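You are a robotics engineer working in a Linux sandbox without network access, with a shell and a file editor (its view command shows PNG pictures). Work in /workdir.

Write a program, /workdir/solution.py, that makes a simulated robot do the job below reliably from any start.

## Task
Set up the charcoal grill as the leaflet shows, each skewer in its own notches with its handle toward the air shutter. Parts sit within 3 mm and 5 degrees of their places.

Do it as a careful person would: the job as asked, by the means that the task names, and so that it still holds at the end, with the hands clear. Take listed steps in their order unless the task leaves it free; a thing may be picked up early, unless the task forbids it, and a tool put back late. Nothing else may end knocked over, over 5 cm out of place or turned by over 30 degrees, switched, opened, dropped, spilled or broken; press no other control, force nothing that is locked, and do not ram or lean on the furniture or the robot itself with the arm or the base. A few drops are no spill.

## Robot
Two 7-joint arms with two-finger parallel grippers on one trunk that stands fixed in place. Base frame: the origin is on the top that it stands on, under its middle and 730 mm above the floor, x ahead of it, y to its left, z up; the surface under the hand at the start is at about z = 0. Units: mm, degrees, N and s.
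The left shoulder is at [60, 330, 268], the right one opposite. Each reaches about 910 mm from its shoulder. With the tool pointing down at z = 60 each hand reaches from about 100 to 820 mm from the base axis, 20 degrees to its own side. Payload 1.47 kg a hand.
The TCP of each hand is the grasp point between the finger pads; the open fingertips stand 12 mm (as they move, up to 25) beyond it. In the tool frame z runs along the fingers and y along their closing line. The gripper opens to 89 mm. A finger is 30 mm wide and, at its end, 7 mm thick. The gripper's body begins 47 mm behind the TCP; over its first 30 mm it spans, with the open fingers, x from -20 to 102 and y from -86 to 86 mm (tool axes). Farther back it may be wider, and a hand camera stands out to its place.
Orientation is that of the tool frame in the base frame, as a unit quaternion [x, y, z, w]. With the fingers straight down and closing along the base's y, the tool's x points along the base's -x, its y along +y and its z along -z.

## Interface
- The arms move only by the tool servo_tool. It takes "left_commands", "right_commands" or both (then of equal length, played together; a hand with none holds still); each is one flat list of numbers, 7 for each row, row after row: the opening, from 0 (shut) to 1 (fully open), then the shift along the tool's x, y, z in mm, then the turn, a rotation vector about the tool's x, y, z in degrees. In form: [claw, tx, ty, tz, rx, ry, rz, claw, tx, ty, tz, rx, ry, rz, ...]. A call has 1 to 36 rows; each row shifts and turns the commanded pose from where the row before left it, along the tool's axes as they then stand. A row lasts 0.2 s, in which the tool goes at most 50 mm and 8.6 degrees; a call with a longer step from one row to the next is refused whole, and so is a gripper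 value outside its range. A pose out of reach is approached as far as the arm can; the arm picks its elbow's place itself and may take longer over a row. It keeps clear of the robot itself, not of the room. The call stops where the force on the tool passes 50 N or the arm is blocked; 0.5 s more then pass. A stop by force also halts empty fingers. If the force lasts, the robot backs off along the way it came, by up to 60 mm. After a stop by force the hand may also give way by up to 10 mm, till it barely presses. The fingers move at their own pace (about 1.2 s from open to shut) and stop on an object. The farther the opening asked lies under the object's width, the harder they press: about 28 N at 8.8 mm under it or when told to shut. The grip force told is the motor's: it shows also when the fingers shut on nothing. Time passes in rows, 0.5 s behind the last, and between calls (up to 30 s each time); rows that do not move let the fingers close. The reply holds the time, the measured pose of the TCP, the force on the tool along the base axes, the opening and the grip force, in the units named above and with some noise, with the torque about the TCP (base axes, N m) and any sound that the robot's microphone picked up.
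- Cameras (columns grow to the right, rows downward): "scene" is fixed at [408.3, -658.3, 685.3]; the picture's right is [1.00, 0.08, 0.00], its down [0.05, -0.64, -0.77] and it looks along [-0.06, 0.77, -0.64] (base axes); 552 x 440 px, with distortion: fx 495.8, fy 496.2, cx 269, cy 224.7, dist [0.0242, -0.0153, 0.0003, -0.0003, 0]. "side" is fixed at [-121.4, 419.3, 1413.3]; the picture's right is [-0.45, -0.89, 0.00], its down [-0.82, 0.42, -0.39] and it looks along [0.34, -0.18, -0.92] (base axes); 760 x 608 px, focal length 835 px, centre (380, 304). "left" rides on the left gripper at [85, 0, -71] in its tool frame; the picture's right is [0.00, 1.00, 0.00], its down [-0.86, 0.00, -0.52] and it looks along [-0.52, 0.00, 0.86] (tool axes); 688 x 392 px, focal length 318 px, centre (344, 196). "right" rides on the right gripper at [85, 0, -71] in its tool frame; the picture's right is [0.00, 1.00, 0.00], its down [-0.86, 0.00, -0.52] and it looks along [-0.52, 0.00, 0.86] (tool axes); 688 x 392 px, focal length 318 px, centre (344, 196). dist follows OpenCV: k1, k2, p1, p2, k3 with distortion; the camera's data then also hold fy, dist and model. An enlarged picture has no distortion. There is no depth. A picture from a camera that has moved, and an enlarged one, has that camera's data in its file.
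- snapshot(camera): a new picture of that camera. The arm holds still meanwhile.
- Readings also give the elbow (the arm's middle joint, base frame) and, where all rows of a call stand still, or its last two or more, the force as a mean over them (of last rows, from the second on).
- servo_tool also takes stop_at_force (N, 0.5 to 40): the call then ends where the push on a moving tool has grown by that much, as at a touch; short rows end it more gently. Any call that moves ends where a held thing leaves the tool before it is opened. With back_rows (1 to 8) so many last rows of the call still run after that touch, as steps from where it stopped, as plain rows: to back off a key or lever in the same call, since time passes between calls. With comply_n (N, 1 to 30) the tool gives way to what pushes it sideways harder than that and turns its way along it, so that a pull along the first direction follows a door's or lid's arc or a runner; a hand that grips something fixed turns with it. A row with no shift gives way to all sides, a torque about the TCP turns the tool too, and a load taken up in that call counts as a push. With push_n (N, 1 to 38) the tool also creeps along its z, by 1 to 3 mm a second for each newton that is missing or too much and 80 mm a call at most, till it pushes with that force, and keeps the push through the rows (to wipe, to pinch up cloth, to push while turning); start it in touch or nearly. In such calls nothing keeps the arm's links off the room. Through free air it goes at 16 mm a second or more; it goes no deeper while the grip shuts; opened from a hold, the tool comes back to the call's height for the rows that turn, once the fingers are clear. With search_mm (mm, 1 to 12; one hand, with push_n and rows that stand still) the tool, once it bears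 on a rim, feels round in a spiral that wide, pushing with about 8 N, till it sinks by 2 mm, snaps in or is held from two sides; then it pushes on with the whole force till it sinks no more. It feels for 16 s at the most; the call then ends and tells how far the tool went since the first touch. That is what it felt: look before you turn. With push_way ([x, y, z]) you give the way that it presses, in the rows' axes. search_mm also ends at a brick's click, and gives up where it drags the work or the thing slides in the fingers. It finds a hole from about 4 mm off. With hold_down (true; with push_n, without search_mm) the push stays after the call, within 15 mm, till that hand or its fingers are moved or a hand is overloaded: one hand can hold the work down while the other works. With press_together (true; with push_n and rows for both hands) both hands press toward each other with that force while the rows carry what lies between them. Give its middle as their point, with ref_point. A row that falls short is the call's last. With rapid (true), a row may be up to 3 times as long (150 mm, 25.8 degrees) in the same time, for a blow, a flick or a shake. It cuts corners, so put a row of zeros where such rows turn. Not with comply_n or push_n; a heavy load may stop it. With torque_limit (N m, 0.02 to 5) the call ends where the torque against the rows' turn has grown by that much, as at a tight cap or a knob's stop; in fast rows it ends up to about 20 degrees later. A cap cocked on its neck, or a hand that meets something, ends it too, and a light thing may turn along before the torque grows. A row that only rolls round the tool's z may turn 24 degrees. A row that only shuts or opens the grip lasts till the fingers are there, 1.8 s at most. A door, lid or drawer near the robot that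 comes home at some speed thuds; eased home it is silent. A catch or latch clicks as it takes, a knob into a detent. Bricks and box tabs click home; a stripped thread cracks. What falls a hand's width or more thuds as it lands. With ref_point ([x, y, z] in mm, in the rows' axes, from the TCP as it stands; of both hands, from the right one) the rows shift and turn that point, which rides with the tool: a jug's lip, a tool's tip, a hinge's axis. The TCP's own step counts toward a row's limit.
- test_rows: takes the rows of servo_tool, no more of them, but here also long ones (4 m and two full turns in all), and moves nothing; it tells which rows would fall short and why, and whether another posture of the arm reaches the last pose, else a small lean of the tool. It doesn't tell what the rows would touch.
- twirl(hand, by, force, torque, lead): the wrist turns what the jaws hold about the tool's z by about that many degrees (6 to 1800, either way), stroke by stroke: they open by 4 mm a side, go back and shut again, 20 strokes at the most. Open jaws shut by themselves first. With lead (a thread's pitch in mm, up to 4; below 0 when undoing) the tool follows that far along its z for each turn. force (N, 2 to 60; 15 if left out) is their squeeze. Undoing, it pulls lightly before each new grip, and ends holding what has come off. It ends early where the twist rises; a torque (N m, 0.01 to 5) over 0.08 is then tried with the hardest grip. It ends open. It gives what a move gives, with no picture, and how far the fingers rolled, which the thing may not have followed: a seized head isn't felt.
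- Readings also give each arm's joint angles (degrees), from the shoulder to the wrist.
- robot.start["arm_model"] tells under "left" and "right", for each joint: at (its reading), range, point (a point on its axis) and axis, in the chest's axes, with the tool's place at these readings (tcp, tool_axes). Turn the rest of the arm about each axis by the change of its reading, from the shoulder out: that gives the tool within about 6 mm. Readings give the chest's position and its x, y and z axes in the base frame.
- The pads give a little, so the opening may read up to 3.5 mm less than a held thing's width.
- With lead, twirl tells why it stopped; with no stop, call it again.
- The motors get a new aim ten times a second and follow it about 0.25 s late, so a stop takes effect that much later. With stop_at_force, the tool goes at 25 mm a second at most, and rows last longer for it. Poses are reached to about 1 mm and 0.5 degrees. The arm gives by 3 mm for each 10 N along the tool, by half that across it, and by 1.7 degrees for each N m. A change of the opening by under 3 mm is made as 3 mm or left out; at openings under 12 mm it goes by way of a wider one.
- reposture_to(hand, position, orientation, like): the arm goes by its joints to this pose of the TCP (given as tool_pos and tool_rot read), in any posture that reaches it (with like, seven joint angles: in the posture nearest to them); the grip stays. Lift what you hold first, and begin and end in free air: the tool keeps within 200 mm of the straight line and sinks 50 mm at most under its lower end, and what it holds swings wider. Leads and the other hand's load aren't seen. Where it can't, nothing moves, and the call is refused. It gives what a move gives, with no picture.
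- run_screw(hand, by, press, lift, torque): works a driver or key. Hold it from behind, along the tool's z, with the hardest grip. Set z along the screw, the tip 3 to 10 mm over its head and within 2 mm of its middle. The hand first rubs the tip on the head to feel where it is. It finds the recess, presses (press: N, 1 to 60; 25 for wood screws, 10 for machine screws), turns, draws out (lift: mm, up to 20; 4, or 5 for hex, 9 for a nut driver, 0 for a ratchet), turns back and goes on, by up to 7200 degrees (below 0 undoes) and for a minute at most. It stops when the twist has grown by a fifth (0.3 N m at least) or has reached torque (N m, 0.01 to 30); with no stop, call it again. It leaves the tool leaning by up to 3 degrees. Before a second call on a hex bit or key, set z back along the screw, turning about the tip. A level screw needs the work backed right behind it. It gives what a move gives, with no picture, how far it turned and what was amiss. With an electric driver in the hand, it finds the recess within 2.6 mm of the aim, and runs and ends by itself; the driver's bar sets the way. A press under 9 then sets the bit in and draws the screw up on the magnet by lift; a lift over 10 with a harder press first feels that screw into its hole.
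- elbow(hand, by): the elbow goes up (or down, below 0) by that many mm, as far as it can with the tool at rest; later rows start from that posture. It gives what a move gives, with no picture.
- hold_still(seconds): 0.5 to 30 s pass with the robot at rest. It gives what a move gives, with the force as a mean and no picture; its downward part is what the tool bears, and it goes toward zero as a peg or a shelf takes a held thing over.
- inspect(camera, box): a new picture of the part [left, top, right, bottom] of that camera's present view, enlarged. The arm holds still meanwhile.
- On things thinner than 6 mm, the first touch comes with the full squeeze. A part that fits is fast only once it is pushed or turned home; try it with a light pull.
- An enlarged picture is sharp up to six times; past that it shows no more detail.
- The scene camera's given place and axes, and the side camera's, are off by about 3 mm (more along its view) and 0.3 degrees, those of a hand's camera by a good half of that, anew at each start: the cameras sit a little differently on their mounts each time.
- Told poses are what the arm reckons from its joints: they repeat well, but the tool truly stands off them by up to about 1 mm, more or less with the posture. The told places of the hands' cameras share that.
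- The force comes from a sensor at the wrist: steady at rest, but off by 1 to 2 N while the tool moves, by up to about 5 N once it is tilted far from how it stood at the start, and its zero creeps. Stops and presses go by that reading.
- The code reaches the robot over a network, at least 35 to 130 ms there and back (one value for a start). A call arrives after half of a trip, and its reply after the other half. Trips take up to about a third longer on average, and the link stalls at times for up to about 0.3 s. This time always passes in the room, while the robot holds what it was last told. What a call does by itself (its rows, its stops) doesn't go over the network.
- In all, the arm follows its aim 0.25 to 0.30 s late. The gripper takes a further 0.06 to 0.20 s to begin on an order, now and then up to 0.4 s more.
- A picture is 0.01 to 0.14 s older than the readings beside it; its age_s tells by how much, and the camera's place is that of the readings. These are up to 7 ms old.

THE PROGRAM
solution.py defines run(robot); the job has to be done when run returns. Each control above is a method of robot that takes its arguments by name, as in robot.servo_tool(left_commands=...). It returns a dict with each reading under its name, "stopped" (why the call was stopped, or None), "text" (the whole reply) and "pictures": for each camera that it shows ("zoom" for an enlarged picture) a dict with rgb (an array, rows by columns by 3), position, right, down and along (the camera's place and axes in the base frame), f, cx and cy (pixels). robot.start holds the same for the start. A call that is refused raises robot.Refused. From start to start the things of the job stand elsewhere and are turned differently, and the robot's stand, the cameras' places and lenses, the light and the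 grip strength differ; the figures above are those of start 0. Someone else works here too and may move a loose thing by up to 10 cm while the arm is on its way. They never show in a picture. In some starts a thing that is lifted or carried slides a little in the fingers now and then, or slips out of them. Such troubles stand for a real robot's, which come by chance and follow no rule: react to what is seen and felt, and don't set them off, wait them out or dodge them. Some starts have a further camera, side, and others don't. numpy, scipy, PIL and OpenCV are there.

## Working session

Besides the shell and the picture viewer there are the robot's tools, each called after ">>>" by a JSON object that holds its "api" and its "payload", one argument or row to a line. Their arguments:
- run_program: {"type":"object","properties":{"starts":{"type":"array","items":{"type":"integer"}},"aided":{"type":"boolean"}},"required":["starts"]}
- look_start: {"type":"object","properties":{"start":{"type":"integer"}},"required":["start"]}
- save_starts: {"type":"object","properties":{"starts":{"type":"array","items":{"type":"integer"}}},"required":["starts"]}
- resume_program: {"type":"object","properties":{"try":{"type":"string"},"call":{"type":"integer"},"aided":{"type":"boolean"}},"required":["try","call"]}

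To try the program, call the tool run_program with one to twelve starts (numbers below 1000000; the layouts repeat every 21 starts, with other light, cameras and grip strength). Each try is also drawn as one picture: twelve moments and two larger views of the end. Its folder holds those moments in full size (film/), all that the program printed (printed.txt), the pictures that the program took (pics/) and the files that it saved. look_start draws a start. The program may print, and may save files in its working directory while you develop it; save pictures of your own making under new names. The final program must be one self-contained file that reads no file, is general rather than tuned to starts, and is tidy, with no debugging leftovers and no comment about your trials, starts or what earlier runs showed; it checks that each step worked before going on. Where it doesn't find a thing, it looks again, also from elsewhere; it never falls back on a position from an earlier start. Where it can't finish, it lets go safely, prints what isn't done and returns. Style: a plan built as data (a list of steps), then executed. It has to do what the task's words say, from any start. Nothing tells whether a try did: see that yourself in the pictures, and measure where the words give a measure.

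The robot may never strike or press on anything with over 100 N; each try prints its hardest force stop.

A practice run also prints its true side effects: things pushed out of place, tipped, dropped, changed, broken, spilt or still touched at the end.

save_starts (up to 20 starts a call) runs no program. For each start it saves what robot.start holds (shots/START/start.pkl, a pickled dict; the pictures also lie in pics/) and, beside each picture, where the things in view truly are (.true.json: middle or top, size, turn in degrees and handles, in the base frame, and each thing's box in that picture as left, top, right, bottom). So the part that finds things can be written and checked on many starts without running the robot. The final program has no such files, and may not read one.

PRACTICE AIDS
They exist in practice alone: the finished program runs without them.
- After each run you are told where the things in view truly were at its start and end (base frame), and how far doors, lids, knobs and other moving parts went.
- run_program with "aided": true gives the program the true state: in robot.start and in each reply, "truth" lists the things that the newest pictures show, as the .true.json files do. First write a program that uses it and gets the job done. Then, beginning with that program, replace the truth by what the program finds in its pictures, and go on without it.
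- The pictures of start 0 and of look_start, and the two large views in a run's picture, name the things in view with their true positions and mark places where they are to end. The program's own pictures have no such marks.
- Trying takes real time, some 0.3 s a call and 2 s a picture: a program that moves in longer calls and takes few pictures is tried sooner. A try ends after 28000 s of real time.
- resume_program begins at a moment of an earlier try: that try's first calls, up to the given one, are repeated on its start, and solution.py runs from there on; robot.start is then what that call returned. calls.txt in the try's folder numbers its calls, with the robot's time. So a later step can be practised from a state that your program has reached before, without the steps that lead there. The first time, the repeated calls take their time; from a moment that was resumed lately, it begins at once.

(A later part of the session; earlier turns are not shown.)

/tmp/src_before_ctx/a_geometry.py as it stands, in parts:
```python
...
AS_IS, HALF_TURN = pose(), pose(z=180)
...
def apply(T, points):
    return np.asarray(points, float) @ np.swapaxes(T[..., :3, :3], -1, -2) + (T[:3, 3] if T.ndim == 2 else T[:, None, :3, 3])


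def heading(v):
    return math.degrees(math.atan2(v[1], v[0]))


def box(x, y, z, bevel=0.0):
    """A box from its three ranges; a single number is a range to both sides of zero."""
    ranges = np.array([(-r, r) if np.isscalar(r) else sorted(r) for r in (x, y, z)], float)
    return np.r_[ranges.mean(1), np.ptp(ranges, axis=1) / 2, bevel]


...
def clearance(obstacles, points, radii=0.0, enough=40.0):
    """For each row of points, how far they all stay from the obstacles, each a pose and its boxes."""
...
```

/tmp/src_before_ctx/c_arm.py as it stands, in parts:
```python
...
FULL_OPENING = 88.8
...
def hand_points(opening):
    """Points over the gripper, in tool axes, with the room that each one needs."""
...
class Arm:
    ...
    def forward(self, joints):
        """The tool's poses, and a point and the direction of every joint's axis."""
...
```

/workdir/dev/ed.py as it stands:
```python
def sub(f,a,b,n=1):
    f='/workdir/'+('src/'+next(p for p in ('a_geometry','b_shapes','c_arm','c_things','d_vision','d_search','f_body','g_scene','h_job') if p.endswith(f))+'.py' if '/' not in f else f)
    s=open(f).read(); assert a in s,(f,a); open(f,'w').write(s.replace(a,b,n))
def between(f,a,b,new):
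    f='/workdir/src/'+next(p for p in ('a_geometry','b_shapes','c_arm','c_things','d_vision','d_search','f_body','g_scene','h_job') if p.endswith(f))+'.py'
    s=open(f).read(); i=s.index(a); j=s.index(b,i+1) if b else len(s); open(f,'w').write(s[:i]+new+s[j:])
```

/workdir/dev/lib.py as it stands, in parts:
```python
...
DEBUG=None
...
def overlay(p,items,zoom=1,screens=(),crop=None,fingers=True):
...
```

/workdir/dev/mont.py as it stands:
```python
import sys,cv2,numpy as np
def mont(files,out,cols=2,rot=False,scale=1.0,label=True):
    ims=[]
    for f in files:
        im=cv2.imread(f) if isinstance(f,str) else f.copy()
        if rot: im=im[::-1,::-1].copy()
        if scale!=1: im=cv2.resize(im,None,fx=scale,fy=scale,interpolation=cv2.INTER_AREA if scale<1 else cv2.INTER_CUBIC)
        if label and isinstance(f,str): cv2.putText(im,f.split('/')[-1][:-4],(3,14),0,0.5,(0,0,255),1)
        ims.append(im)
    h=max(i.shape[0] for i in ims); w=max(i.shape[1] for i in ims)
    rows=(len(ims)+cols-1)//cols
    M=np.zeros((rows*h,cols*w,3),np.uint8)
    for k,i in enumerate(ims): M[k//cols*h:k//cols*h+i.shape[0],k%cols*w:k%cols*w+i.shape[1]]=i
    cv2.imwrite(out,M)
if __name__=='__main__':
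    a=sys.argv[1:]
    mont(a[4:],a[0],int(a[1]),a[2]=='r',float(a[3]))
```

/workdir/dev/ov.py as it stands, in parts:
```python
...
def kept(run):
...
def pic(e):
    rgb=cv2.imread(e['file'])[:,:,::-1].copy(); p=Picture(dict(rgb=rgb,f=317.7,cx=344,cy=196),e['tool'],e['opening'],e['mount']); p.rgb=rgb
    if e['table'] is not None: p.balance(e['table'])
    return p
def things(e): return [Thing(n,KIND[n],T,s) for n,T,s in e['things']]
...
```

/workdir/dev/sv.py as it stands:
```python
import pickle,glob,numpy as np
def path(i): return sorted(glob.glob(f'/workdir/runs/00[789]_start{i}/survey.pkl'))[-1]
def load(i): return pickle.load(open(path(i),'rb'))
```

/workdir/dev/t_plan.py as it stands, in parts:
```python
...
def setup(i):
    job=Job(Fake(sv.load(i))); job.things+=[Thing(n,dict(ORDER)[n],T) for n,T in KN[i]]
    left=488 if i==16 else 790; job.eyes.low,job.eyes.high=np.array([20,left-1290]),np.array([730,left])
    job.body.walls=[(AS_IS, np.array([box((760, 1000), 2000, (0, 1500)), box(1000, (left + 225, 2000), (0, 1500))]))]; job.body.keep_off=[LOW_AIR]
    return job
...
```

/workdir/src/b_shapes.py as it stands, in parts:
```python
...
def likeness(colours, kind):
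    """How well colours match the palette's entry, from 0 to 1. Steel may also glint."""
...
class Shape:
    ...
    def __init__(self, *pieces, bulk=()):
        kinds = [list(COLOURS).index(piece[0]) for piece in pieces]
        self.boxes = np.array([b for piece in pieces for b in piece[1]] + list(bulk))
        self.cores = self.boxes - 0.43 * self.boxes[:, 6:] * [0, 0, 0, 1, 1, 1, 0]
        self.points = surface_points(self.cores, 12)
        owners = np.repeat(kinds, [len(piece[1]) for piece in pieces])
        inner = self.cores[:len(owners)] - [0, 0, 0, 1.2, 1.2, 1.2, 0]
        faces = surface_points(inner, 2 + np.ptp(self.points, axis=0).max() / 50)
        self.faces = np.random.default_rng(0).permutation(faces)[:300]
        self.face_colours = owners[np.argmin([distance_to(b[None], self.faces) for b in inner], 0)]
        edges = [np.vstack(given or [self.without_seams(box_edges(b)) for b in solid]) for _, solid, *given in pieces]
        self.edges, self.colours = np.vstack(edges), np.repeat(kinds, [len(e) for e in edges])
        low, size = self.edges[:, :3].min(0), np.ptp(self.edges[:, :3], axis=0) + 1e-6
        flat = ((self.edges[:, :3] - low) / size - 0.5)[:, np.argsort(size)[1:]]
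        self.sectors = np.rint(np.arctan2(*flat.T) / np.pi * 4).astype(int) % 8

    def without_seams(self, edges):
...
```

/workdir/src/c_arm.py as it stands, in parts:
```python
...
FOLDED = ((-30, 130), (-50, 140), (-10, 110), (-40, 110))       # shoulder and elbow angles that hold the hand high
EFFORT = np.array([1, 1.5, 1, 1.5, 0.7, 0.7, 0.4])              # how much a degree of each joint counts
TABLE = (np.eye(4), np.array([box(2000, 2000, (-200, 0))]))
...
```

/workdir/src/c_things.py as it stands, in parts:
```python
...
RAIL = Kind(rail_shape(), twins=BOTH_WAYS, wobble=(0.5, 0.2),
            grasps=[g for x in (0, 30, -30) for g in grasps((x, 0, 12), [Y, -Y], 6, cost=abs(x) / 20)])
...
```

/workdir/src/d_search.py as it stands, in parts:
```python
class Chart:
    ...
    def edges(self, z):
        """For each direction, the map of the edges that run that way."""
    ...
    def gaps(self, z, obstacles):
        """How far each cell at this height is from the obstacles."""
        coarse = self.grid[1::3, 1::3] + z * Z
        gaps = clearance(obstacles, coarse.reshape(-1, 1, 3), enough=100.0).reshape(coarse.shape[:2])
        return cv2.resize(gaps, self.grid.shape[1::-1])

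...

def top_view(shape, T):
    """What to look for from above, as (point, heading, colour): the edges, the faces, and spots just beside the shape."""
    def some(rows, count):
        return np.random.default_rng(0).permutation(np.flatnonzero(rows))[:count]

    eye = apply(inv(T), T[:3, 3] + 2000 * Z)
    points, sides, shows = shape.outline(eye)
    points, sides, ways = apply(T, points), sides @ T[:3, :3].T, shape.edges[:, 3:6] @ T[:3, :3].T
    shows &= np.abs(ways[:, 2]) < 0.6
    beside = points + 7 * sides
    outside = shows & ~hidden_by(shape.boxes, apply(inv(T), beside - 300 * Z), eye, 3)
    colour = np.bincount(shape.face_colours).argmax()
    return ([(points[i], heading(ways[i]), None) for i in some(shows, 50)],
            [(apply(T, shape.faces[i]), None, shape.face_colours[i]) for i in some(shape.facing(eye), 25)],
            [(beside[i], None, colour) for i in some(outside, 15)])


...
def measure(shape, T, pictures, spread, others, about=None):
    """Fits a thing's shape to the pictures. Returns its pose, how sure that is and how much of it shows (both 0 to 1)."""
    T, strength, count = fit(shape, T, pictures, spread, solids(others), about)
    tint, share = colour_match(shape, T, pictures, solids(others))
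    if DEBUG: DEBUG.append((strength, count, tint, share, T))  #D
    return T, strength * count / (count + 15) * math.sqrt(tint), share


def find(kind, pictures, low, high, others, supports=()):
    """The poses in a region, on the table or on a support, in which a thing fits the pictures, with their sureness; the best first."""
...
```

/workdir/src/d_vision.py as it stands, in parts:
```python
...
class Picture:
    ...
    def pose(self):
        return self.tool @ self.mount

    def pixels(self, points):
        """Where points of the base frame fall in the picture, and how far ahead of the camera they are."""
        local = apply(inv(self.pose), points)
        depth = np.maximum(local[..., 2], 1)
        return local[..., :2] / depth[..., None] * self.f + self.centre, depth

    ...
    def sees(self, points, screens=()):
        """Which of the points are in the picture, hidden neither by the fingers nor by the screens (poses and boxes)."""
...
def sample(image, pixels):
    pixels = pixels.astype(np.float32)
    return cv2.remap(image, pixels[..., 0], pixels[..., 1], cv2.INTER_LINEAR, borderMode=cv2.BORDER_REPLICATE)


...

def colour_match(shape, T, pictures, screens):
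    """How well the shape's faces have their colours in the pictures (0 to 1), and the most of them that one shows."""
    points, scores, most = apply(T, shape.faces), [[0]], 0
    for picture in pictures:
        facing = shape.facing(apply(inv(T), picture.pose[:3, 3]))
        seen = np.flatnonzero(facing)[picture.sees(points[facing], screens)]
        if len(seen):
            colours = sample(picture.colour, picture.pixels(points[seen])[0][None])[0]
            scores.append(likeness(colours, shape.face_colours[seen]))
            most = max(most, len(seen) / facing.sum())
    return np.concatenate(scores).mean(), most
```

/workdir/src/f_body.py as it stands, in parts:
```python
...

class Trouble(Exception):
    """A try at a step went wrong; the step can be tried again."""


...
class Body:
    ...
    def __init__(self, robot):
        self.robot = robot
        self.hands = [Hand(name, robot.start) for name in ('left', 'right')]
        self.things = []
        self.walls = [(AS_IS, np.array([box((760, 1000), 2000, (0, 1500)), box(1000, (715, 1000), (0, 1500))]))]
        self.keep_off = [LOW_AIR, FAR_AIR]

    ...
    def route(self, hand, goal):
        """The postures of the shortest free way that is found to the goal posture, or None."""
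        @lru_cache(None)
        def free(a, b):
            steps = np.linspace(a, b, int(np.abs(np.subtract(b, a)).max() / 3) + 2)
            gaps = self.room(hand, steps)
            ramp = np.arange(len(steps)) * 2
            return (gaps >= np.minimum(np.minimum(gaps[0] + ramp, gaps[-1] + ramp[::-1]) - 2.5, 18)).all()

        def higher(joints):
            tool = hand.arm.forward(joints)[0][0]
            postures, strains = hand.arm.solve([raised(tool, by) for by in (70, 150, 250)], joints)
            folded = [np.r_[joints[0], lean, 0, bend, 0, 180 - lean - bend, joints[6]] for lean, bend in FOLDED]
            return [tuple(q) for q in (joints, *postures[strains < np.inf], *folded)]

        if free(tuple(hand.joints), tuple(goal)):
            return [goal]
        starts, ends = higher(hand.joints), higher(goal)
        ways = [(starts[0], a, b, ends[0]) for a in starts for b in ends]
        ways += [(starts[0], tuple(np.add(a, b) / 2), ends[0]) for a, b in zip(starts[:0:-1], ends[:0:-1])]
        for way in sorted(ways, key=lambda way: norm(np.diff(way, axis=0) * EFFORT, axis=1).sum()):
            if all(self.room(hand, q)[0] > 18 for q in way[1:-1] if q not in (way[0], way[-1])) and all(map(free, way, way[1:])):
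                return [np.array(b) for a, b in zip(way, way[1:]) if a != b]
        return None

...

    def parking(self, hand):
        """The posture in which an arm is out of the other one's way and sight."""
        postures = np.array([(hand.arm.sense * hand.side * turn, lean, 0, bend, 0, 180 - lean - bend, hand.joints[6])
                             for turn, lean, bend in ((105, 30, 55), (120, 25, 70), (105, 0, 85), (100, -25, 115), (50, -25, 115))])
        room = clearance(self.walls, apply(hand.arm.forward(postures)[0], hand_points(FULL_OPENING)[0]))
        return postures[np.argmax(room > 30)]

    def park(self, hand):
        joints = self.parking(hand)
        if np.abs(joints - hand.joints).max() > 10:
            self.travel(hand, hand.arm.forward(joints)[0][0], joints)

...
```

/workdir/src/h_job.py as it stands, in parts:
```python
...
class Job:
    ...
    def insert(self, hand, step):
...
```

View /workdir/v/a1.png

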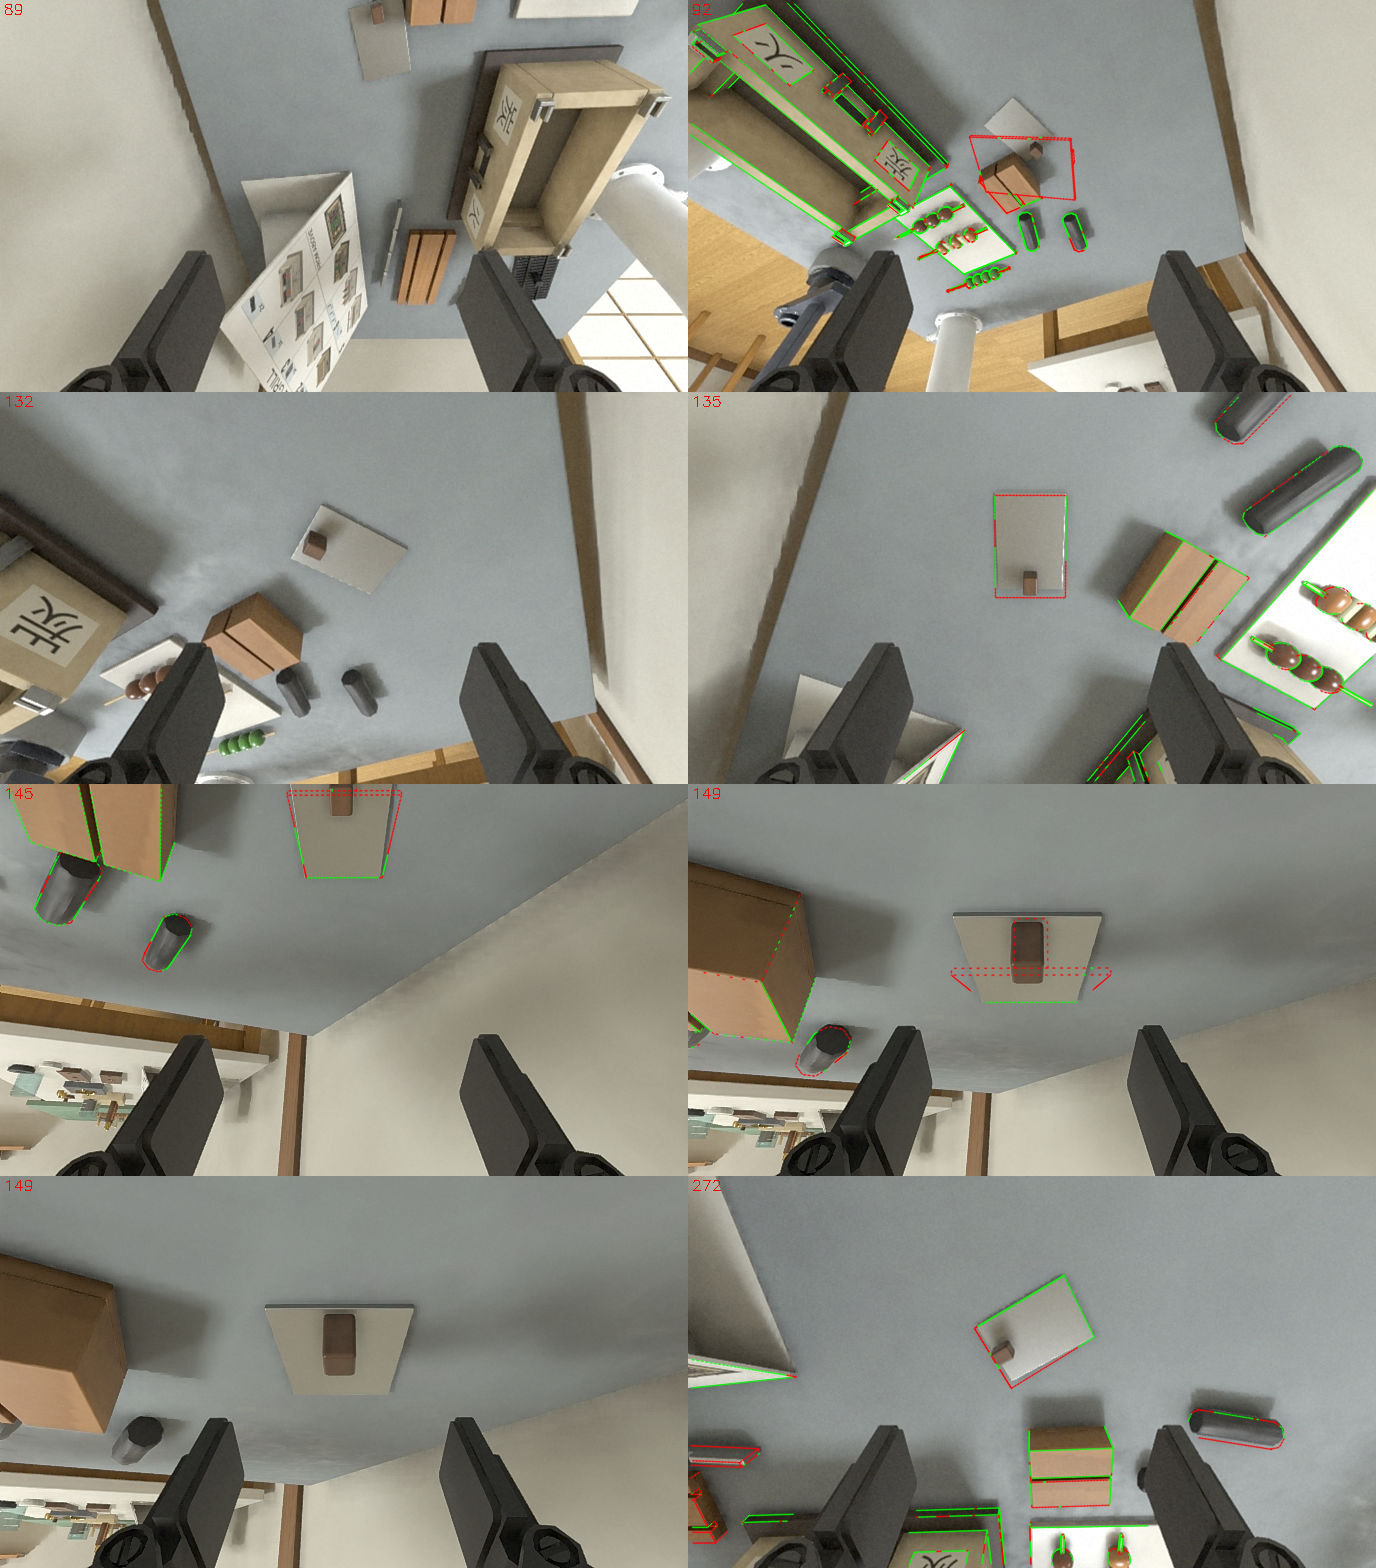

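```bash
cd /workdir; grep -l -E "slipped|slid" runs/*/printed.txt; grep -n -B6 -A8 -E "TROUBLE.*(slipped|slid)" runs/030_start9/log.txt | cut -c1-170; dev/py dev/ov.py 030_start9 608n 611n 611 903n 906 44n; cp v/a.png v/a1.png
```

```text
runs/016_start11/printed.txt
runs/030_start11/printed.txt
runs/030_start9/printed.txt
26-[146 292s] before grasp [-0.22  0.08 -0.56 -0.07  0.04  0.02] 0.35
27-[151 298s] at grasp [-0.04 -0.12 -0.14 -0.2   0.2  -0.18]
28-[154 302s] squeeze [27.1, 27.3] 63.9
29-[157 305s] in hand [-0.1  -0.31 -0.22] 0.35 0.35 [-0.4 -0.3 -1.6]
30-[158 308s] STOPPED servo_tool stopped in row 9 (left hand): the held thing left the tool; the commanded pose is now the measured one
31-[160 310s] squeeze [20.6, 20.4] 0.0
32:[160 310s] TROUBLE the air shutter slipped out of the fingers
33-[175 337s] seen air shutter [163.5 111.3   1.2] 6.7 up [-0.01  0.96  0.28] 0.33
34-[175 337s] choose air shutter left 2 0 cost 4.3 pick [1.6 1.7] put [2.1 1.8]
35-[184 355s] from above [ 0.17  0.29 -0.26 -0.09  0.28 -0.01]
36-[188 363s] before grasp [-0.62  0.26  0.22  0.15  0.19 -0.28] 0.1
37-[190 367s] at grasp [-0.08  0.05  0.12 -0.15  0.06  0.01]
38-[193 371s] squeeze [27.2, 27.5] 64.5
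39-[196 374s] in hand [0.41 0.35 0.02] 0.06 0.19 [-0.4 -0.4 -1.6]
40:[196 374s] TROUBLE the air shutter has slid in the fingers
41-[202 392s] laid [ 0.51 -0.19  0.15  0.05 -0.01 -0.06]
42-[217 418s] seen air shutter [182.  51.   2.] 59.5 up [-0.    0.95  0.3 ] 0.48
43-[217 418s] choose air shutter right 1 0 cost 4.6 pick [3.1 1.3] put [3.1 1.8]
44-[220 424s] from above [-0.2  -0.3   0.54  0.21  0.06 -0.03]
45-[224 431s] before grasp [-0.18 -0.07 -0.4   0.06  0.07 -0.07] 0.25
46-[226 435s] at grasp [-0.01  0.04  0.03  0.04  0.03  0.  ]
47-[229 439s] squeeze [27.3, 27.4] 63.9
48-[232 442s] in hand [ 0.1  -0.11  0.21] 0.18 0.23 [ 0.1  0.  -1.1]
--
80-[334 613s] at grasp [-0.64  0.6   0.53  0.06  0.04 -0.09]
81-[337 617s] squeeze [27.8, 28.0] 26.0
82-[340 620s] in hand [-0.58  0.61  0.15] 0.19 0.25 [-0.1 -0.3 -1. ]
83-[345 627s] in hand [-0.71  0.4   0.41] 0.17 0.24 [-0.2 -0.5 -0.4]
84-[345 627s] grill [ 0.14  0.05 -0.1   0.   -0.    0.12] 0.23
85-[348 632s] in hand [-0.6   0.61  0.49] 0.12 0.22 [-0.1 -0.3 -0.9]
86:[348 632s] TROUBLE the charcoal stick has slid in the fingers
87-[355 650s] laid [ 0.22  0.69  0.05 -0.07 -0.    0.33]
88-[364 664s] seen charcoal stick [339.3  28.4  13.9] 90.5 up [0. 0. 1.] 0.34
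89-[364 664s] choose charcoal stick right 5 0 cost 0.4 pick [1. 0.] put [1.8 0.4]
90-[373 684s] from above [-0.92  0.54  0.13  0.01 -0.    0.21]
91-[377 693s] before grasp [ 0.64 -0.43 -0.02 -0.04  0.   -0.07] 0.33
92-[382 699s] at grasp [ 0.35  0.2   0.73 -0.23  0.51  0.05]
93-[385 703s] squeeze [28.2, 28.0] 26.0
94-[388 706s] in hand [0.59 0.22 0.24] 0.31 0.31 [-0.2 -0.6 -0.7]
--
106-[419 756s] from above [-0.47  0.19  0.    0.01 -0.    0.22]
107-[423 764s] before grasp [ 0.52 -0.12  0.1  -0.06  0.    0.14] 0.3
108-[425 768s] at grasp [-0.25 -0.03  1.   -0.    0.05 -0.2 ]
109-[428 772s] squeeze [28.0, 27.9] 26.4
110-[429 774s] STOPPED servo_tool stopped in row 6 (right hand): the held thing left the tool; the commanded pose is now the measured one
111-[431 776s] squeeze [19.7, 20.4] 0.0
112:[431 776s] TROUBLE the charcoal stick slipped out of the fingers
113-[440 789s] seen charcoal stick [ 430.6 -326.6   14. ] 36.2 up [-0. -0.  1.] 0.27
114-[440 789s] seen rail [ 718.8 -369.3    3.4] 89.8 up [-0. -0.  1.] 0.1
115-[440 789s] choose charcoal stick left 6 0 cost 1.0 pick [0.2 1. ] put [0.4 1.4]
116-[449 806s] from above [-0.05  0.86 -0.03  0.03  0.    0.29]
117-[453 814s] before grasp [ 0.09 -0.02  0.03  0.07 -0.    0.12] 0.23
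118-[458 820s] at grasp [ 0.53  0.03 -1.   -0.01 -0.29 -0.14]
119-[461 824s] squeeze [28.0, 27.9] 26.0
120-[464 827s] in hand [ 0.04 -0.32 -0.06] 0.22 0.23 [ 0.1 -0.3 -0.7]
```

View /workdir/v/a1.png

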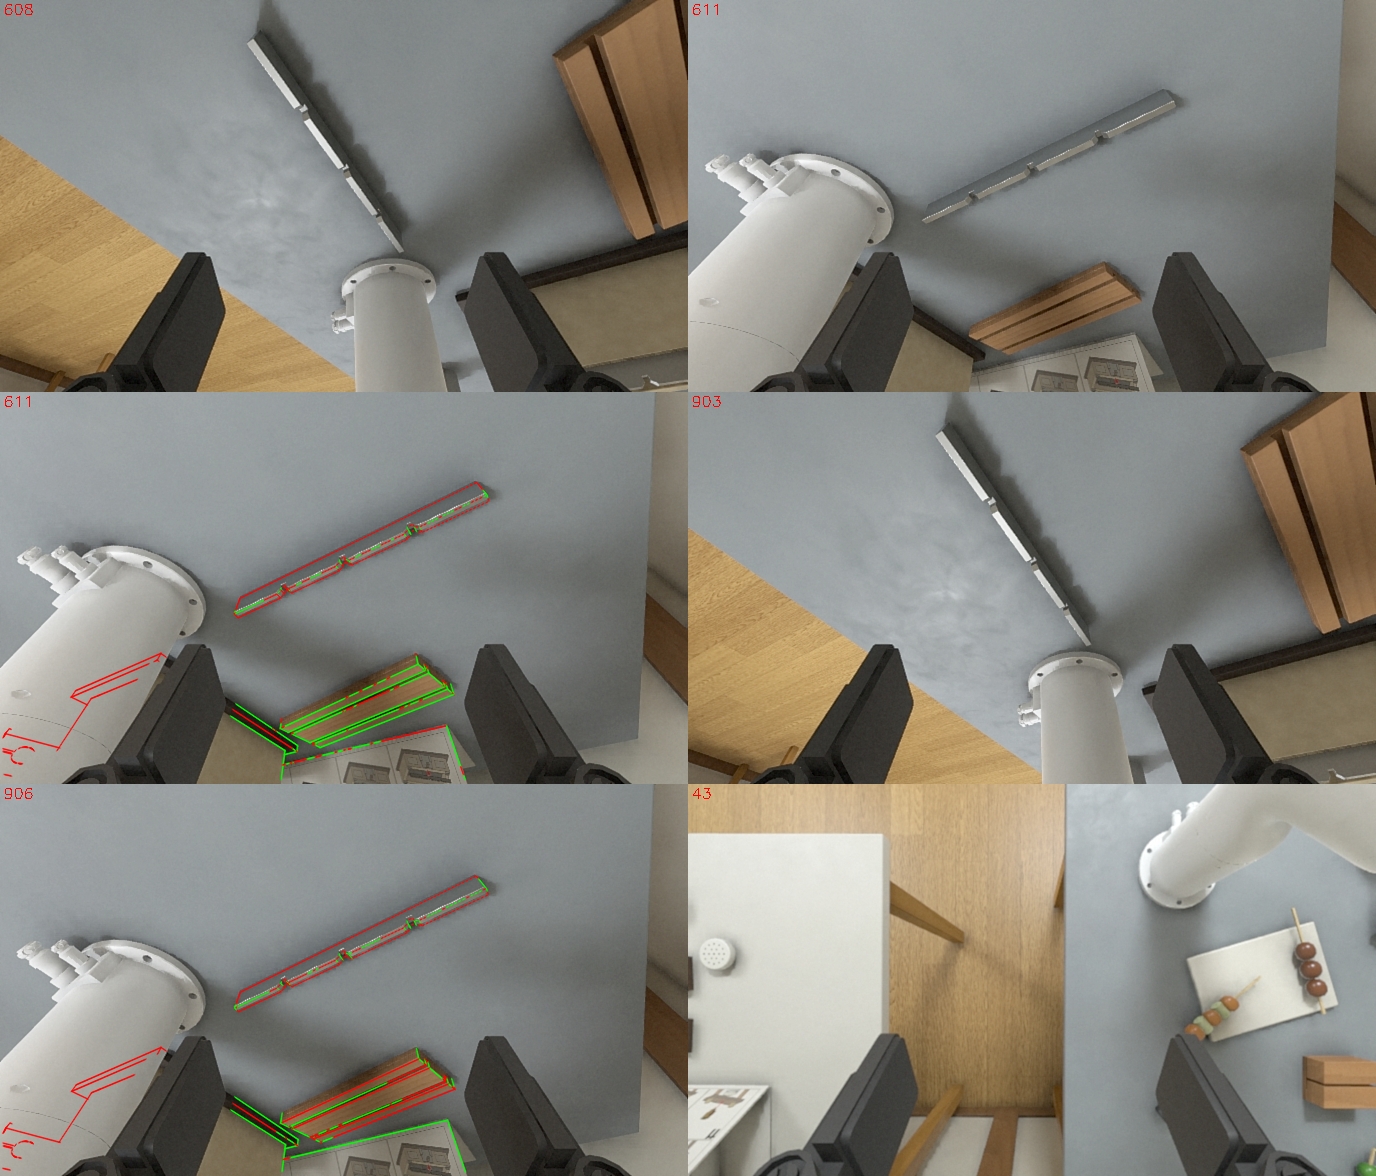

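```bash
cd /workdir; cat > /tmp/t2.py <<'E'
import sys; sys.path.insert(0,'/workdir/dev')
from ov import *
import lib
K=kept('030_start9'); E=[e for e in K if e['call'] in (608,611)]; P=[pic(e) for e in E]; th=things(E[-1]); r=th[10]; oth=[t for t in th if t is not r]
print(r.pose[:3,3]); lib.DEBUG=[0]
for z in (-1,0,1,2,3):
  for sp in (.3,1.5):
    T,s,sh=measure(RAIL.shape,pose((115,541,z),z=90),P,(sp,sp,sp,.5,.2,sp/2),oth)
    print(z,sp,T[:3,3],round(heading(T[:,0]),1),T[2,:3],round(s,3),np.round(lib.DEBUG[-1][:4],2))
T,s,sh=measure(RAIL.shape,pose((115,541,0),z=90),P,(.3,.3,.3,.5,.2,.2),oth)
mont([overlay(p,[(RAIL.shape,T)] if k else [],3,crop=(900,600)) if k else overlay(p,[(RAIL.shape,T)],3,crop=(900,600))*0+crop0(p,T) for p in P for k in (1,)],'v/a.png',2) if 0 else None
ims=[]
for p in P:
    ims.append(overlay(p,[(RAIL.shape,T)],3,crop=(900,640)))
mont(ims,'v/a.png',2)
E
dev/py /tmp/t2.py
```

```text
[115.2  540.82   2.98]
-1 0.3 [114.6  540.89  -0.55] 90.0 [ 0. -0.  1.] 0.112 [  0.23 584.     0.25   1.  ]
-1 1.5 [114.37 540.78   0.39] 90.0 [ 0. -0.  1.] 0.132 [  0.26 584.     0.26   1.  ]
0 0.3 [114.57 540.92   0.18] 90.0 [ 0. -0.  1.] 0.128 [  0.26 584.     0.26   1.  ]
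0 1.5 [114.39 540.83   0.53] 90.0 [0. 0. 1.] 0.133 [  0.27 584.     0.26   1.  ]
1 0.3 [114.64 540.98   0.94] 90.0 [ 0. -0.  1.] 0.128 [  0.26 584.     0.26   1.  ]
1 1.5 [114.39 540.83   0.57] 90.0 [-0. -0.  1.] 0.133 [  0.27 584.     0.26   1.  ]
2 0.3 [114.74 541.04   1.72] 90.0 [ 0. -0.  1.] 0.117 [  0.23 584.     0.27   1.  ]
2 1.5 [114.39 540.84   0.65] 90.0 [-0.  0.  1.] 0.133 [  0.27 584.     0.26   1.  ]
3 0.3 [114.88 541.05   2.58] 90.0 [-0.  0.  1.] 0.102 [  0.2  584.     0.27   1.  ]
3 1.5 [114.43 540.93   0.86] 90.0 [0. 0. 1.] 0.133 [  0.26 584.     0.26   1.  ]
```

View /workdir/v/a.png

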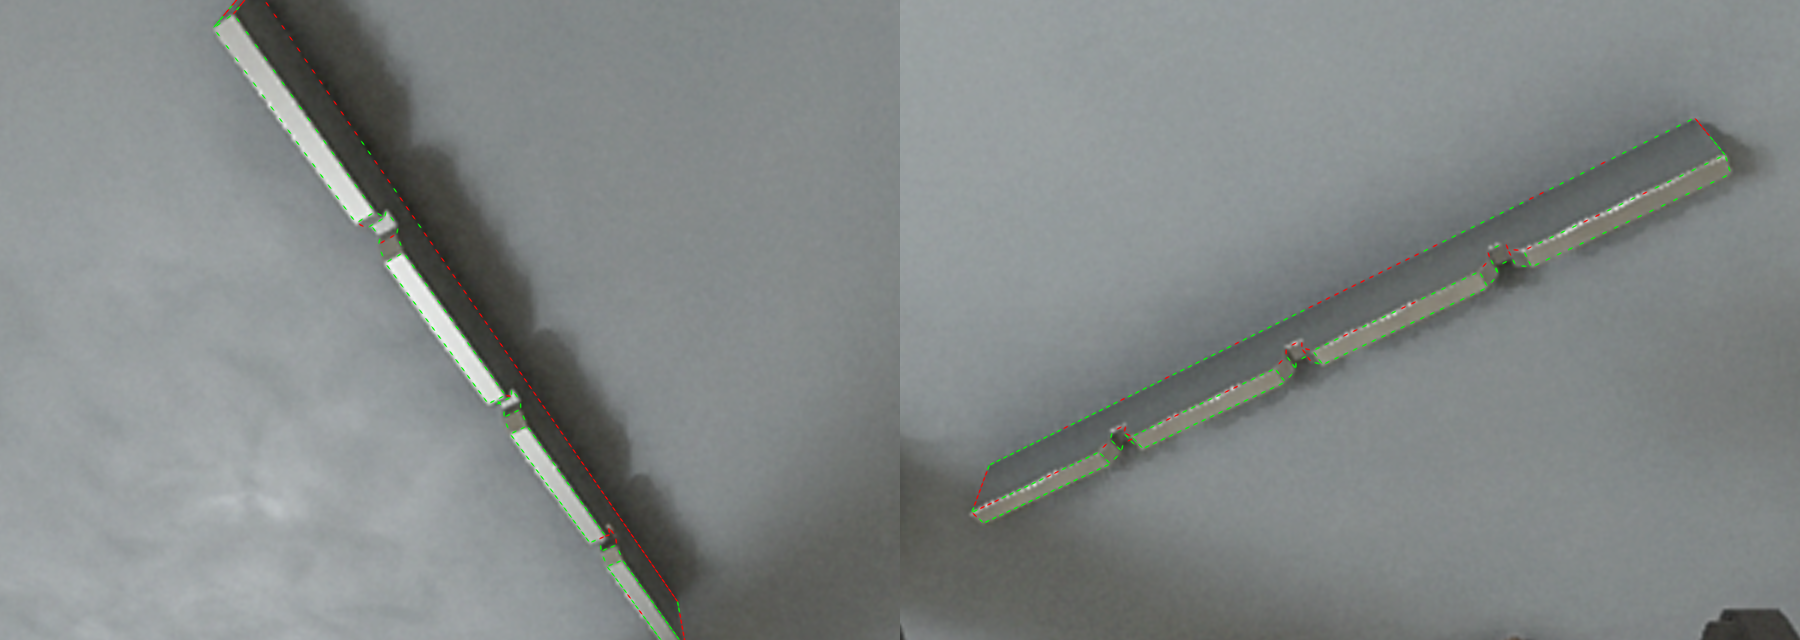

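```bash
cd /workdir; grep -E "still|PLACED|TROUBLE" runs/030_start12/log.txt | cut -c1-170 | head -60; grep -B8 "TROUBLE.*\(moved\|free way\)" runs/030_start12/log.txt | cut -c1-170; cat dev/t_find.py dev/sv.py | head -70; ls dev
```

```text
[154 299s] PLACED air shutter into its guides [ 0.31 -0.37  0.06  0.77  0.13  0.18] 0.15 1.0
[200 372s] PLACED grate onto the ledges [ 0.55 -0.41 -0.05 -0.15 -0.18 -0.14] 0.26 1.0
[200 372s]   still air shutter into its guides [ 0.29 -3.2   0.85 -1.12  0.05  0.07] 0.3 1.0
[206 380s]   still air shutter into its guides [ 0.18 -0.35 -0.06  0.82  0.05  0.17] 0.18 1.0
[224 412s] TROUBLE the charcoal stick has been moved
[279 499s] PLACED first charcoal stick onto the grate [-0.44  1.41  1.57  0.03 -0.03 -0.53] 0.22 1.0
[279 499s]   still air shutter into its guides [-0.01 -0.68  0.86  0.28  0.01  0.17] 0.18 1.0
[279 499s]   still grate onto the ledges [-0.6   0.33 -0.77  0.1   0.06  0.07] 0.23 0.94
[327 581s] PLACED second charcoal stick onto the grate [-0.38 -1.24  0.41 -0.05 -0.11 -0.1 ] 0.25 1.0
[327 581s]   still air shutter into its guides [-0.17 -1.03 -0.05  0.5  -0.03  0.13] 0.24 1.0
[327 581s]   still grate onto the ledges [-0.31  0.29 -0.85  0.04 -0.07 -0.11] 0.24 0.87
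[327 581s]   still first charcoal stick onto the grate [-0.31 -1.61 -0.2  -0.04 -0.06 -0.04] 0.22 1.0
[378 664s] PLACED back rail into its brackets [ 0.14 -0.11 -0.06 -0.17 -0.01  0.03] 0.16 1.0
[378 664s]   still air shutter into its guides [ 0.19  0.12 -0.02 -0.06  0.03 -0.04] 0.1 0.27
[378 664s]   still grate onto the ledges [-0.17  0.33 -0.64 -0.01 -0.14  0.01] 0.2 0.79
[378 664s]   still first charcoal stick onto the grate [ 0.1  -1.67  0.32 -0.09  0.01  0.06] 0.25 1.0
[378 664s]   still second charcoal stick onto the grate [-0.04 -1.01  0.68 -0.12  0.03 -0.1 ] 0.25 1.0
[423 728s] PLACED front rail into its brackets [ 0.07  0.06  0.6   0.25 -0.   -0.05] 0.27 0.98
[423 728s]   still air shutter into its guides [ 0.05 -2.9   0.39 -0.85  0.06 -0.21] 0.28 1.0
[423 728s]   still grate onto the ledges [-0.33 -0.15  0.38 -0.14  0.32 -0.16] 0.22 0.87
[423 728s]   still first charcoal stick onto the grate [-0.28 -1.38  0.73  0.02 -0.05  0.04] 0.23 1.0
[423 728s]   still second charcoal stick onto the grate [-0.23 -0.73  0.56  0.04 -0.01 -0.01] 0.21 1.0
[423 728s]   still back rail into its brackets [ 0.28 -0.22  0.73 -0.07  0.12 -0.05] 0.2 0.93
[429 737s]   still air shutter into its guides [ 0.01 -0.31 -0.47  0.71  0.02  0.18] 0.17 1.0
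[436 746s] TROUBLE the left arm has no free way
[492 835s] PLACED chicken skewer into the left notches [-0.25  1.36 -0.68  0.17 -0.1   0.14] 0.31 1.0
[492 835s]   still air shutter into its guides [ 0.28  0.7   0.11 -0.32  0.1  -0.08] 0.23 0.68
[492 835s]   still grate onto the ledges [-0.03 -0.21 -0.18 -0.03 -0.25 -0.07] 0.2 0.68
[492 835s]   still first charcoal stick onto the grate [-1.37 -1.33  1.19  0.08 -0.06 -0.34] 0.09 0.77
[492 835s]   still second charcoal stick onto the grate [-0.66 -0.43  0.38  0.13 -0.13 -0.38] 0.21 1.0
[492 835s]   still back rail into its brackets [ 0.31 -0.55  0.59 -0.5  -0.08  0.05] 0.2 1.0
[492 835s]   still front rail into its brackets [-0.06 -0.39  0.6   0.59  0.28  0.11] 0.21 0.97
[552 932s] PLACED pepper skewer into the middle notches [ 0.05  1.46  0.28  0.44 -0.13 -0.19] 0.39 1.0
[552 932s]   still air shutter into its guides [ 0.22 -0.23  0.28  0.58  0.09  0.02] 0.11 1.0
[552 932s]   still grate onto the ledges [-0.06  0.33  0.79  0.23 -0.18 -0.08] 0.15 0.69
[552 932s]   still first charcoal stick onto the grate [-0.28 -0.76  1.15 -0.01 -0.01 -0.01] 0.06 0.77
[552 932s]   still second charcoal stick onto the grate [-0.19 -0.01  0.69 -0.07  0.    0.18] 0.2 1.0
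[552 932s]   still back rail into its brackets [ 0.35  0.13  0.84  0.23  0.29 -0.07] 0.21 0.97
[552 932s]   still front rail into its brackets [ 0.06 -0.23  0.68  0.02  0.19  0.  ] 0.18 0.97
[552 932s]   still chicken skewer into the left notches [-0.13  1.87 -0.39  0.33  0.01 -0.02] 0.41 1.0
[559 942s]   still first charcoal stick onto the grate [-0.15 -1.35 -0.12 -0.04 -0.04 -0.13] 0.08 0.77
[565 951s]   still first charcoal stick onto the grate [-0.15 -1.78  0.42  0.13 -0.05 -0.13] 0.06 0.77
[646 1082s] TROUBLE the charcoal stick is not to be seen
[729 1212s] TROUBLE the charcoal stick is not to be seen
[814 1352s] TROUBLE the charcoal stick is not to be seen
[901 1490s] TROUBLE the charcoal stick is not to be seen
[980 1621s] TROUBLE the charcoal stick is not to be seen
[1065 1754s] TROUBLE the charcoal stick is not to be seen
[1149 1886s] TROUBLE the charcoal stick is not to be seen
[1229 2018s] TROUBLE the charcoal stick is not to be seen
[191 360s] lowered [-0.78  0.27 -1.29  0.21  0.22 -0.1 ] [ 0.1  0.1 -5.2] [-0.02  0.01 -0.01]
[200 372s] PLACED grate onto the ledges [ 0.55 -0.41 -0.05 -0.15 -0.18 -0.14] 0.26 1.0
[200 372s]   still air shutter into its guides [ 0.29 -3.2   0.85 -1.12  0.05  0.07] 0.3 1.0
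[206 380s]   still air shutter into its guides [ 0.18 -0.35 -0.06  0.82  0.05  0.17] 0.18 1.0
[216 396s] seen charcoal stick [ 417.3 -277.8   13.7] 155.0 up [-0.  0.  1.] 0.39
[216 396s] choose charcoal stick right 0 0 cost 0.4 pick [0.2 0. ] put [0.4 0.4]
[220 404s] from above [ 0.28  0.72  0.02 -0.02  0.    0.1 ]
[224 412s] before grasp [-0.05  0.    0.   -0.   -0.   -0.  ] 0.01
[224 412s] TROUBLE the charcoal stick has been moved
--
[423 728s]   still air shutter into its guides [ 0.05 -2.9   0.39 -0.85  0.06 -0.21] 0.28 1.0
[423 728s]   still grate onto the ledges [-0.33 -0.15  0.38 -0.14  0.32 -0.16] 0.22 0.87
[423 728s]   still first charcoal stick onto the grate [-0.28 -1.38  0.73  0.02 -0.05  0.04] 0.23 1.0
[423 728s]   still second charcoal stick onto the grate [-0.23 -0.73  0.56  0.04 -0.01 -0.01] 0.21 1.0
[423 728s]   still back rail into its brackets [ 0.28 -0.22  0.73 -0.07  0.12 -0.05] 0.2 0.93
[429 737s]   still air shutter into its guides [ 0.01 -0.31 -0.47  0.71  0.02  0.18] 0.17 1.0
[436 746s] seen chicken skewer [ 228.7 -170.8   23.7] -76.3 up [-0. -0.  1.] 0.33
[436 746s] choose chicken skewer left 0 0 cost 0.1 pick [0.  0.8] put [0.1 0.9]
[436 746s] TROUBLE the left arm has no free way
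from lib import *
import lib
mounts=pickle.load(open('dev/mounts.pkl','rb'))
def tp(t):
    n=t['name']; c=t['centre']; B=pose(c,z=t['yaw']); G=pose([*c[:2],0],z=t['yaw'])
    if 'grill' in n: return G@pose([0,4,0])
    if 'leaflet' in n: return G@pose([0,-96.5,5],x=60)
    if n in('rail holder','shutter stand','skewer plate'): return G
    if 'grate' in n: return B@pose([0,0,-16])
    if 'rail' in n: return B@pose([0,0,-12])
    if 'shutter' in n: return pose(c,x=73,z=t['yaw'])@pose([0,11.5,-46])
    if 'charc' in n: return B@pose(z=90)
    return B@pose([0,14,0])
ORDER=[('clay table grill',GRILL),('leaflet',LEAFLET),('rail holder',HOLDER),('shutter stand',STAND),('skewer plate',PLATE),('iron fire grate',GRATE),('pepper skewer',PEPPER),('chicken skewer',CHICKEN),('meatball skewer',MEATBALL),('notched rail',RAIL),('notched rail',RAIL),('charcoal stick',CHARCOAL),('charcoal stick',CHARCOAL),('air shutter',SHUTTER)]
def err(K,T,ts):
    e=[offset(tp(t)@S,T) for t in ts for S in (K.twins if 'skewer' not in t['name'][5:] else (AS_IS,pose([0,-28,0],z=180)))]; e=min(e,key=lambda o:norm(o[:3])+abs(o[5])+abs(o[4])); return norm(e[:3]),max(abs(e[5]),abs(e[4]))
def test(i,ps,tru):
    t0=time.time(); known=[]; out=[]; items=[]
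    ends=table_ends(ps)
    for k,(n,K) in enumerate(ORDER):
        lib.DEBUG=[0]
        T,s=(find(K,ps,(20,ends[0]+20),(730,ends[1]-20),known,known if K.grasps else ())+[(None,0)])[0]
        if T is None: out.append(f'{n[:7]} NONE!!'); continue
        e=err(K,T,tru[n]); bad=e[0]>6 or e[1]>4
        alt=[a*c/(c+15)*b**.5 for a,c,b,_,F in lib.DEBUG[1:] if not any(norm(offset(T@S,F)[:3])<12 and norm(offset(T@S,F)[3:])<15 for S in K.twins)]
        out.append(f'{n[:4]} {100*s:.0f}/{100*max(alt+[0]):.0f}'+(f' BAD({e[0]:.0f},{e[1]:.0f})' if bad else f'~{e[0]:.0f}' if e[0]>2.5 else ''))
        known.append(Thing(n,K,T)); items.append((K.shape,T))
    print(i,f'{time.time()-t0:.0f}s',*ends,' '.join(out),flush=True)
    mont([overlay(p,items) for p in ps],f'v/f{i}.png',2)
if __name__=='__main__':
  for i in map(int,sys.argv[1:]):
    d=sv.load(i); ps=pictures(d,mounts[i],('overview',))
    tru=dict(d['truth']); tru['clay table grill']=[t for p in ps for t in p.truth if 'grill' in t['name']][:1]
    test(i,ps,tru)
import pickle,glob,numpy as np
def path(i): return sorted(glob.glob(f'/workdir/runs/00[789]_start{i}/survey.pkl'))[-1]
def load(i): return pickle.load(open(path(i),'rb'))
a.py
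base.py
build.py
ed.py
g1.py
g_fing.py
g_grill.py
g_parts.py
geofit.py
grillpar.pkl
hooks.py
k0.py
known.pkl
leaf.py
leaf2.py
lib.py
mk_known.py
mont.py
mounts.pkl
ov.py
py
res.py
rp.py
survey_tail.py
sv.py
t0.py
t1.py
t2.py
t3.py
t4.py
t5.py
t_find.py
t_hand.py
t_plan.py
t_sim.py
t_slide.py
tr.py
x1.py
x2.py
x3.py
```

```bash
cd /workdir; rm -rf /tmp/src_ctx2; cp -r src /tmp/src_ctx2; cd dev; cat > /tmp/e1.py <<'E'
import sys; sys.path.insert(0,'/workdir/dev')
from ed import *
sub('body',"""        self.walls = [(AS_IS, np.array([box((760, 1000), 2000, (0, 1500)), box(1000, (715, 1000), (0, 1500))]))]
""","""        self.walls = surroundings(-410, 490)
""")
sub('body',"""class Trouble(Exception):""",'''def surroundings(right, left):
    """The walls and the next table's things, for a table with its ends at these y."""
    return [(AS_IS, np.array([b])) for b in (box((760, 1000), 2000, (0, 1500)), box(1000, (left + 225, 2000), (0, 1500)),
                                             box((20, 1000), (right - 250, -2000), (0, 370)))]


class Trouble(Exception):''')
sub('scene',"""[(AS_IS, np.array([box((760, 1000), 2000, (0, 1500)), box(1000, (left + 225, 2000), (0, 1500))]))]""","surroundings(right, left)")
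between('body',"    def parking(self, hand):","    def park(self",'''    def parking(self, hand):
        """The posture in which an arm is out of the other one's way and sight."""
        postures = np.array([(hand.arm.sense * hand.side * turn, lean, 0, bend, 0, 180 - lean - bend, hand.joints[6])
                             for turn, lean, bend in PARKED])
        room = clearance(self.walls, apply(hand.arm.forward(postures)[0], hand_points(FULL_OPENING)[0]))
        return postures[np.argmax(np.minimum(room, 30))]

''')
sub('arm',"EFFORT =","PARKED = ((105, 30, 55), (120, 25, 70), (105, 0, 85), (100, -25, 115), (50, -25, 115), (35, -30, 120))    # outward turn first\nEFFORT =")
sub('body',"""        if free(tuple(hand.joints), tuple(goal)):
""","""        if self.gaps(hand, goal, hand.opening).min() < -3:
            return None
        if free(tuple(hand.joints), tuple(goal)):
""")
sub('dev/t_plan.py',"[(AS_IS, np.array([box((760, 1000), 2000, (0, 1500)), box(1000, (left + 225, 2000), (0, 1500))]))]","surroundings(left-1300,left)")
# sureness: lengthwise and crosswise edges count apart; faces that look up count most
sub('shapes',"""        self.sectors = np.rint(np.arctan2(*flat.T) / np.pi * 4).astype(int) % 8
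""","""        crosswise = np.abs(self.edges[:, 3 + size.argmax()]) < 0.8
        self.sectors = np.rint(np.arctan2(*flat.T) / np.pi * 4).astype(int) % 8 + 8 * crosswise
""")
between('search',"","def top_view","@@") if 0 else None
between('vision',"def colour_match",None,'''def colour_match(shape, T, pictures, screens):
    """How well the shape's faces have their colours in the pictures (0 to 1), and the most of them that one shows.

    Those that look up count most, as the others lie in shade or mirror the table."""
    points, weights = apply(T, shape.faces), 0.2 + shape.facing(apply(inv(T), T[:3, 3] + 2000 * Z))
    total, weight, most = 0, 0.2, 0
    for picture in pictures:
        facing = shape.facing(apply(inv(T), picture.pose[:3, 3]))
        seen = np.flatnonzero(facing)[picture.sees(points[facing], screens)]
        if len(seen):
            colours = sample(picture.colour, picture.pixels(points[seen])[0][None])[0]
            total, weight = total + weights[seen] @ likeness(colours, shape.face_colours[seen]), weight + weights[seen].sum()
            most = max(most, len(seen) / facing.sum())
    return total / weight, most


''')
E
python3 /tmp/e1.py; cd ..; tail -22 src/d_vision.py | head -5; head -5 src/d_search.py; dev/py /tmp/t2.py | head -5; cat > /tmp/t3.py <<'E'
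import sys; sys.path.insert(0,'/workdir/dev')
from ov import *
import lib
K=kept('030_start9'); lib.DEBUG=[0]
for c in (546,601,611,622,632,704,711,717,728,820,833,906,929):
    i=max(k for k,e in enumerate(K) if e['call']<=c); E=K[i-1:i+1]; P=[pic(e) for e in E]; th=things(E[-1]); r=th[10]; oth=[t for t in th if t is not r]
    lo,hi=np.maximum(r.pose[:2,3]-170,(20,-500)),np.minimum(r.pose[:2,3]+170,(730,800))
    o=find(RAIL,P,lo,hi,oth,oth); print(c,r.pose[:3,3],[(T[:3,3].round(),round(s,2)) for T,s in o[:2]])
E
dev/py /tmp/t3.py
```

```text
    shifts = np.arange(-reach, reach + 0.1, 0.5)
    found = [Traces(p, shape, T, screens, reach, across=way) for p in pictures]
    score = sum(t.support(np.outer(t.sides @ way, shifts), 0.7) for t in found if len(t.index)) + 1e-3
    return pose(way * shifts[np.argmax(score * (1 - 0.1 * np.abs(shifts) / reach))]) @ T



class Chart:
    """What some pictures show of a region besides the known things, as maps from above at any height."""

[115.2  540.82   2.98]
-1 0.3 [114.6  540.89  -0.55] 90.0 [ 0. -0.  1.] 0.132 [  0.24 584.     0.33   1.  ]
-1 1.5 [114.37 540.78   0.39] 90.0 [ 0. -0.  1.] 0.156 [  0.27 584.     0.34   1.  ]
0 0.3 [114.57 540.92   0.18] 90.0 [ 0. -0.  1.] 0.151 [  0.27 584.     0.34   1.  ]
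0 1.5 [114.39 540.83   0.53] 90.0 [0. 0. 1.] 0.157 [  0.27 584.     0.34   1.  ]
546 [ 718.83 -369.33    3.4 ] [(array([ 719., -412.,    1.]), 0.07), (array([ 719., -389.,    0.]), 0.06)]
601 [ 719.55 -369.29    3.48] [(array([ 721., -430.,    2.]), 0.12), (array([ 721., -401.,    1.]), 0.11)]
611 [115.2  540.82   2.98] [(array([114., 541.,   0.]), 0.16), (array([114., 541.,   0.]), 0.16)]
622 [ 307.37 -166.23    4.27] [(array([ 319., -192.,   -0.]), 0.06), (array([ 320., -195.,   -0.]), 0.06)]
632 [114.53 606.49   1.95] [(array([115., 540.,   1.]), 0.12), (array([115., 540.,   1.]), 0.12)]
704 [ 720.84 -292.95    1.81] [(array([ 720., -219.,    2.]), 0.15), (array([ 720., -249.,    2.]), 0.14)]
711 [ 720.35 -369.3     3.61] [(array([ 721., -340.,    1.]), 0.15), (array([ 721., -340.,    1.]), 0.14)]
717 [ 312.15 -189.79   17.88] [(array([ 320., -197.,    6.]), 0.08), (array([ 321., -201.,    5.]), 0.06)]
728 [115.53 541.26   2.22] [(array([114., 540.,   0.]), 0.16), (array([114., 540.,   0.]), 0.16)]
820 [719.46   2.09   1.54] [(array([720.,  14.,   3.]), 0.08), (array([718.,  43.,  -0.]), 0.03)]
833 [ 719.8  -294.59    2.03] [(array([ 720., -362.,    3.]), 0.16), (array([ 720., -366.,    3.]), 0.14)]
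906 [115.14 540.64   2.4 ] [(array([114., 540.,   0.]), 0.17), (array([114., 540.,   0.]), 0.17)]
929 [ 300.24 -137.61    6.52] [(array([ 295., -133.,    6.]), 0.09), (array([ 295., -135.,    6.]), 0.09)]
```

```bash
cd /workdir; cat > /tmp/t3.py <<'E'
import sys; sys.path.insert(0,'/workdir/dev')
from ov import *
import lib
K=kept('030_start9'); lib.DEBUG=[0]; ims=[]
for c in (704,833):
    i=max(k for k,e in enumerate(K) if e['call']<=c); E=K[i-1:i+1]; P=[pic(e) for e in E]; th=things(E[-1]); r=th[10]; oth=[t for t in th if t is not r]
    lo,hi=np.maximum(r.pose[:2,3]-170,(20,-500)),np.minimum(r.pose[:2,3]+170,(730,800))
    o=find(RAIL,P,lo,hi,oth,oth); T=o[0][0]
    ims+=[overlay(p,[(RAIL.shape,T)],2,crop=(700,500)) for p in P]
mont(ims,'v/a.png',2)
E
dev/py /tmp/t3.py
```

```text
(no output)
```

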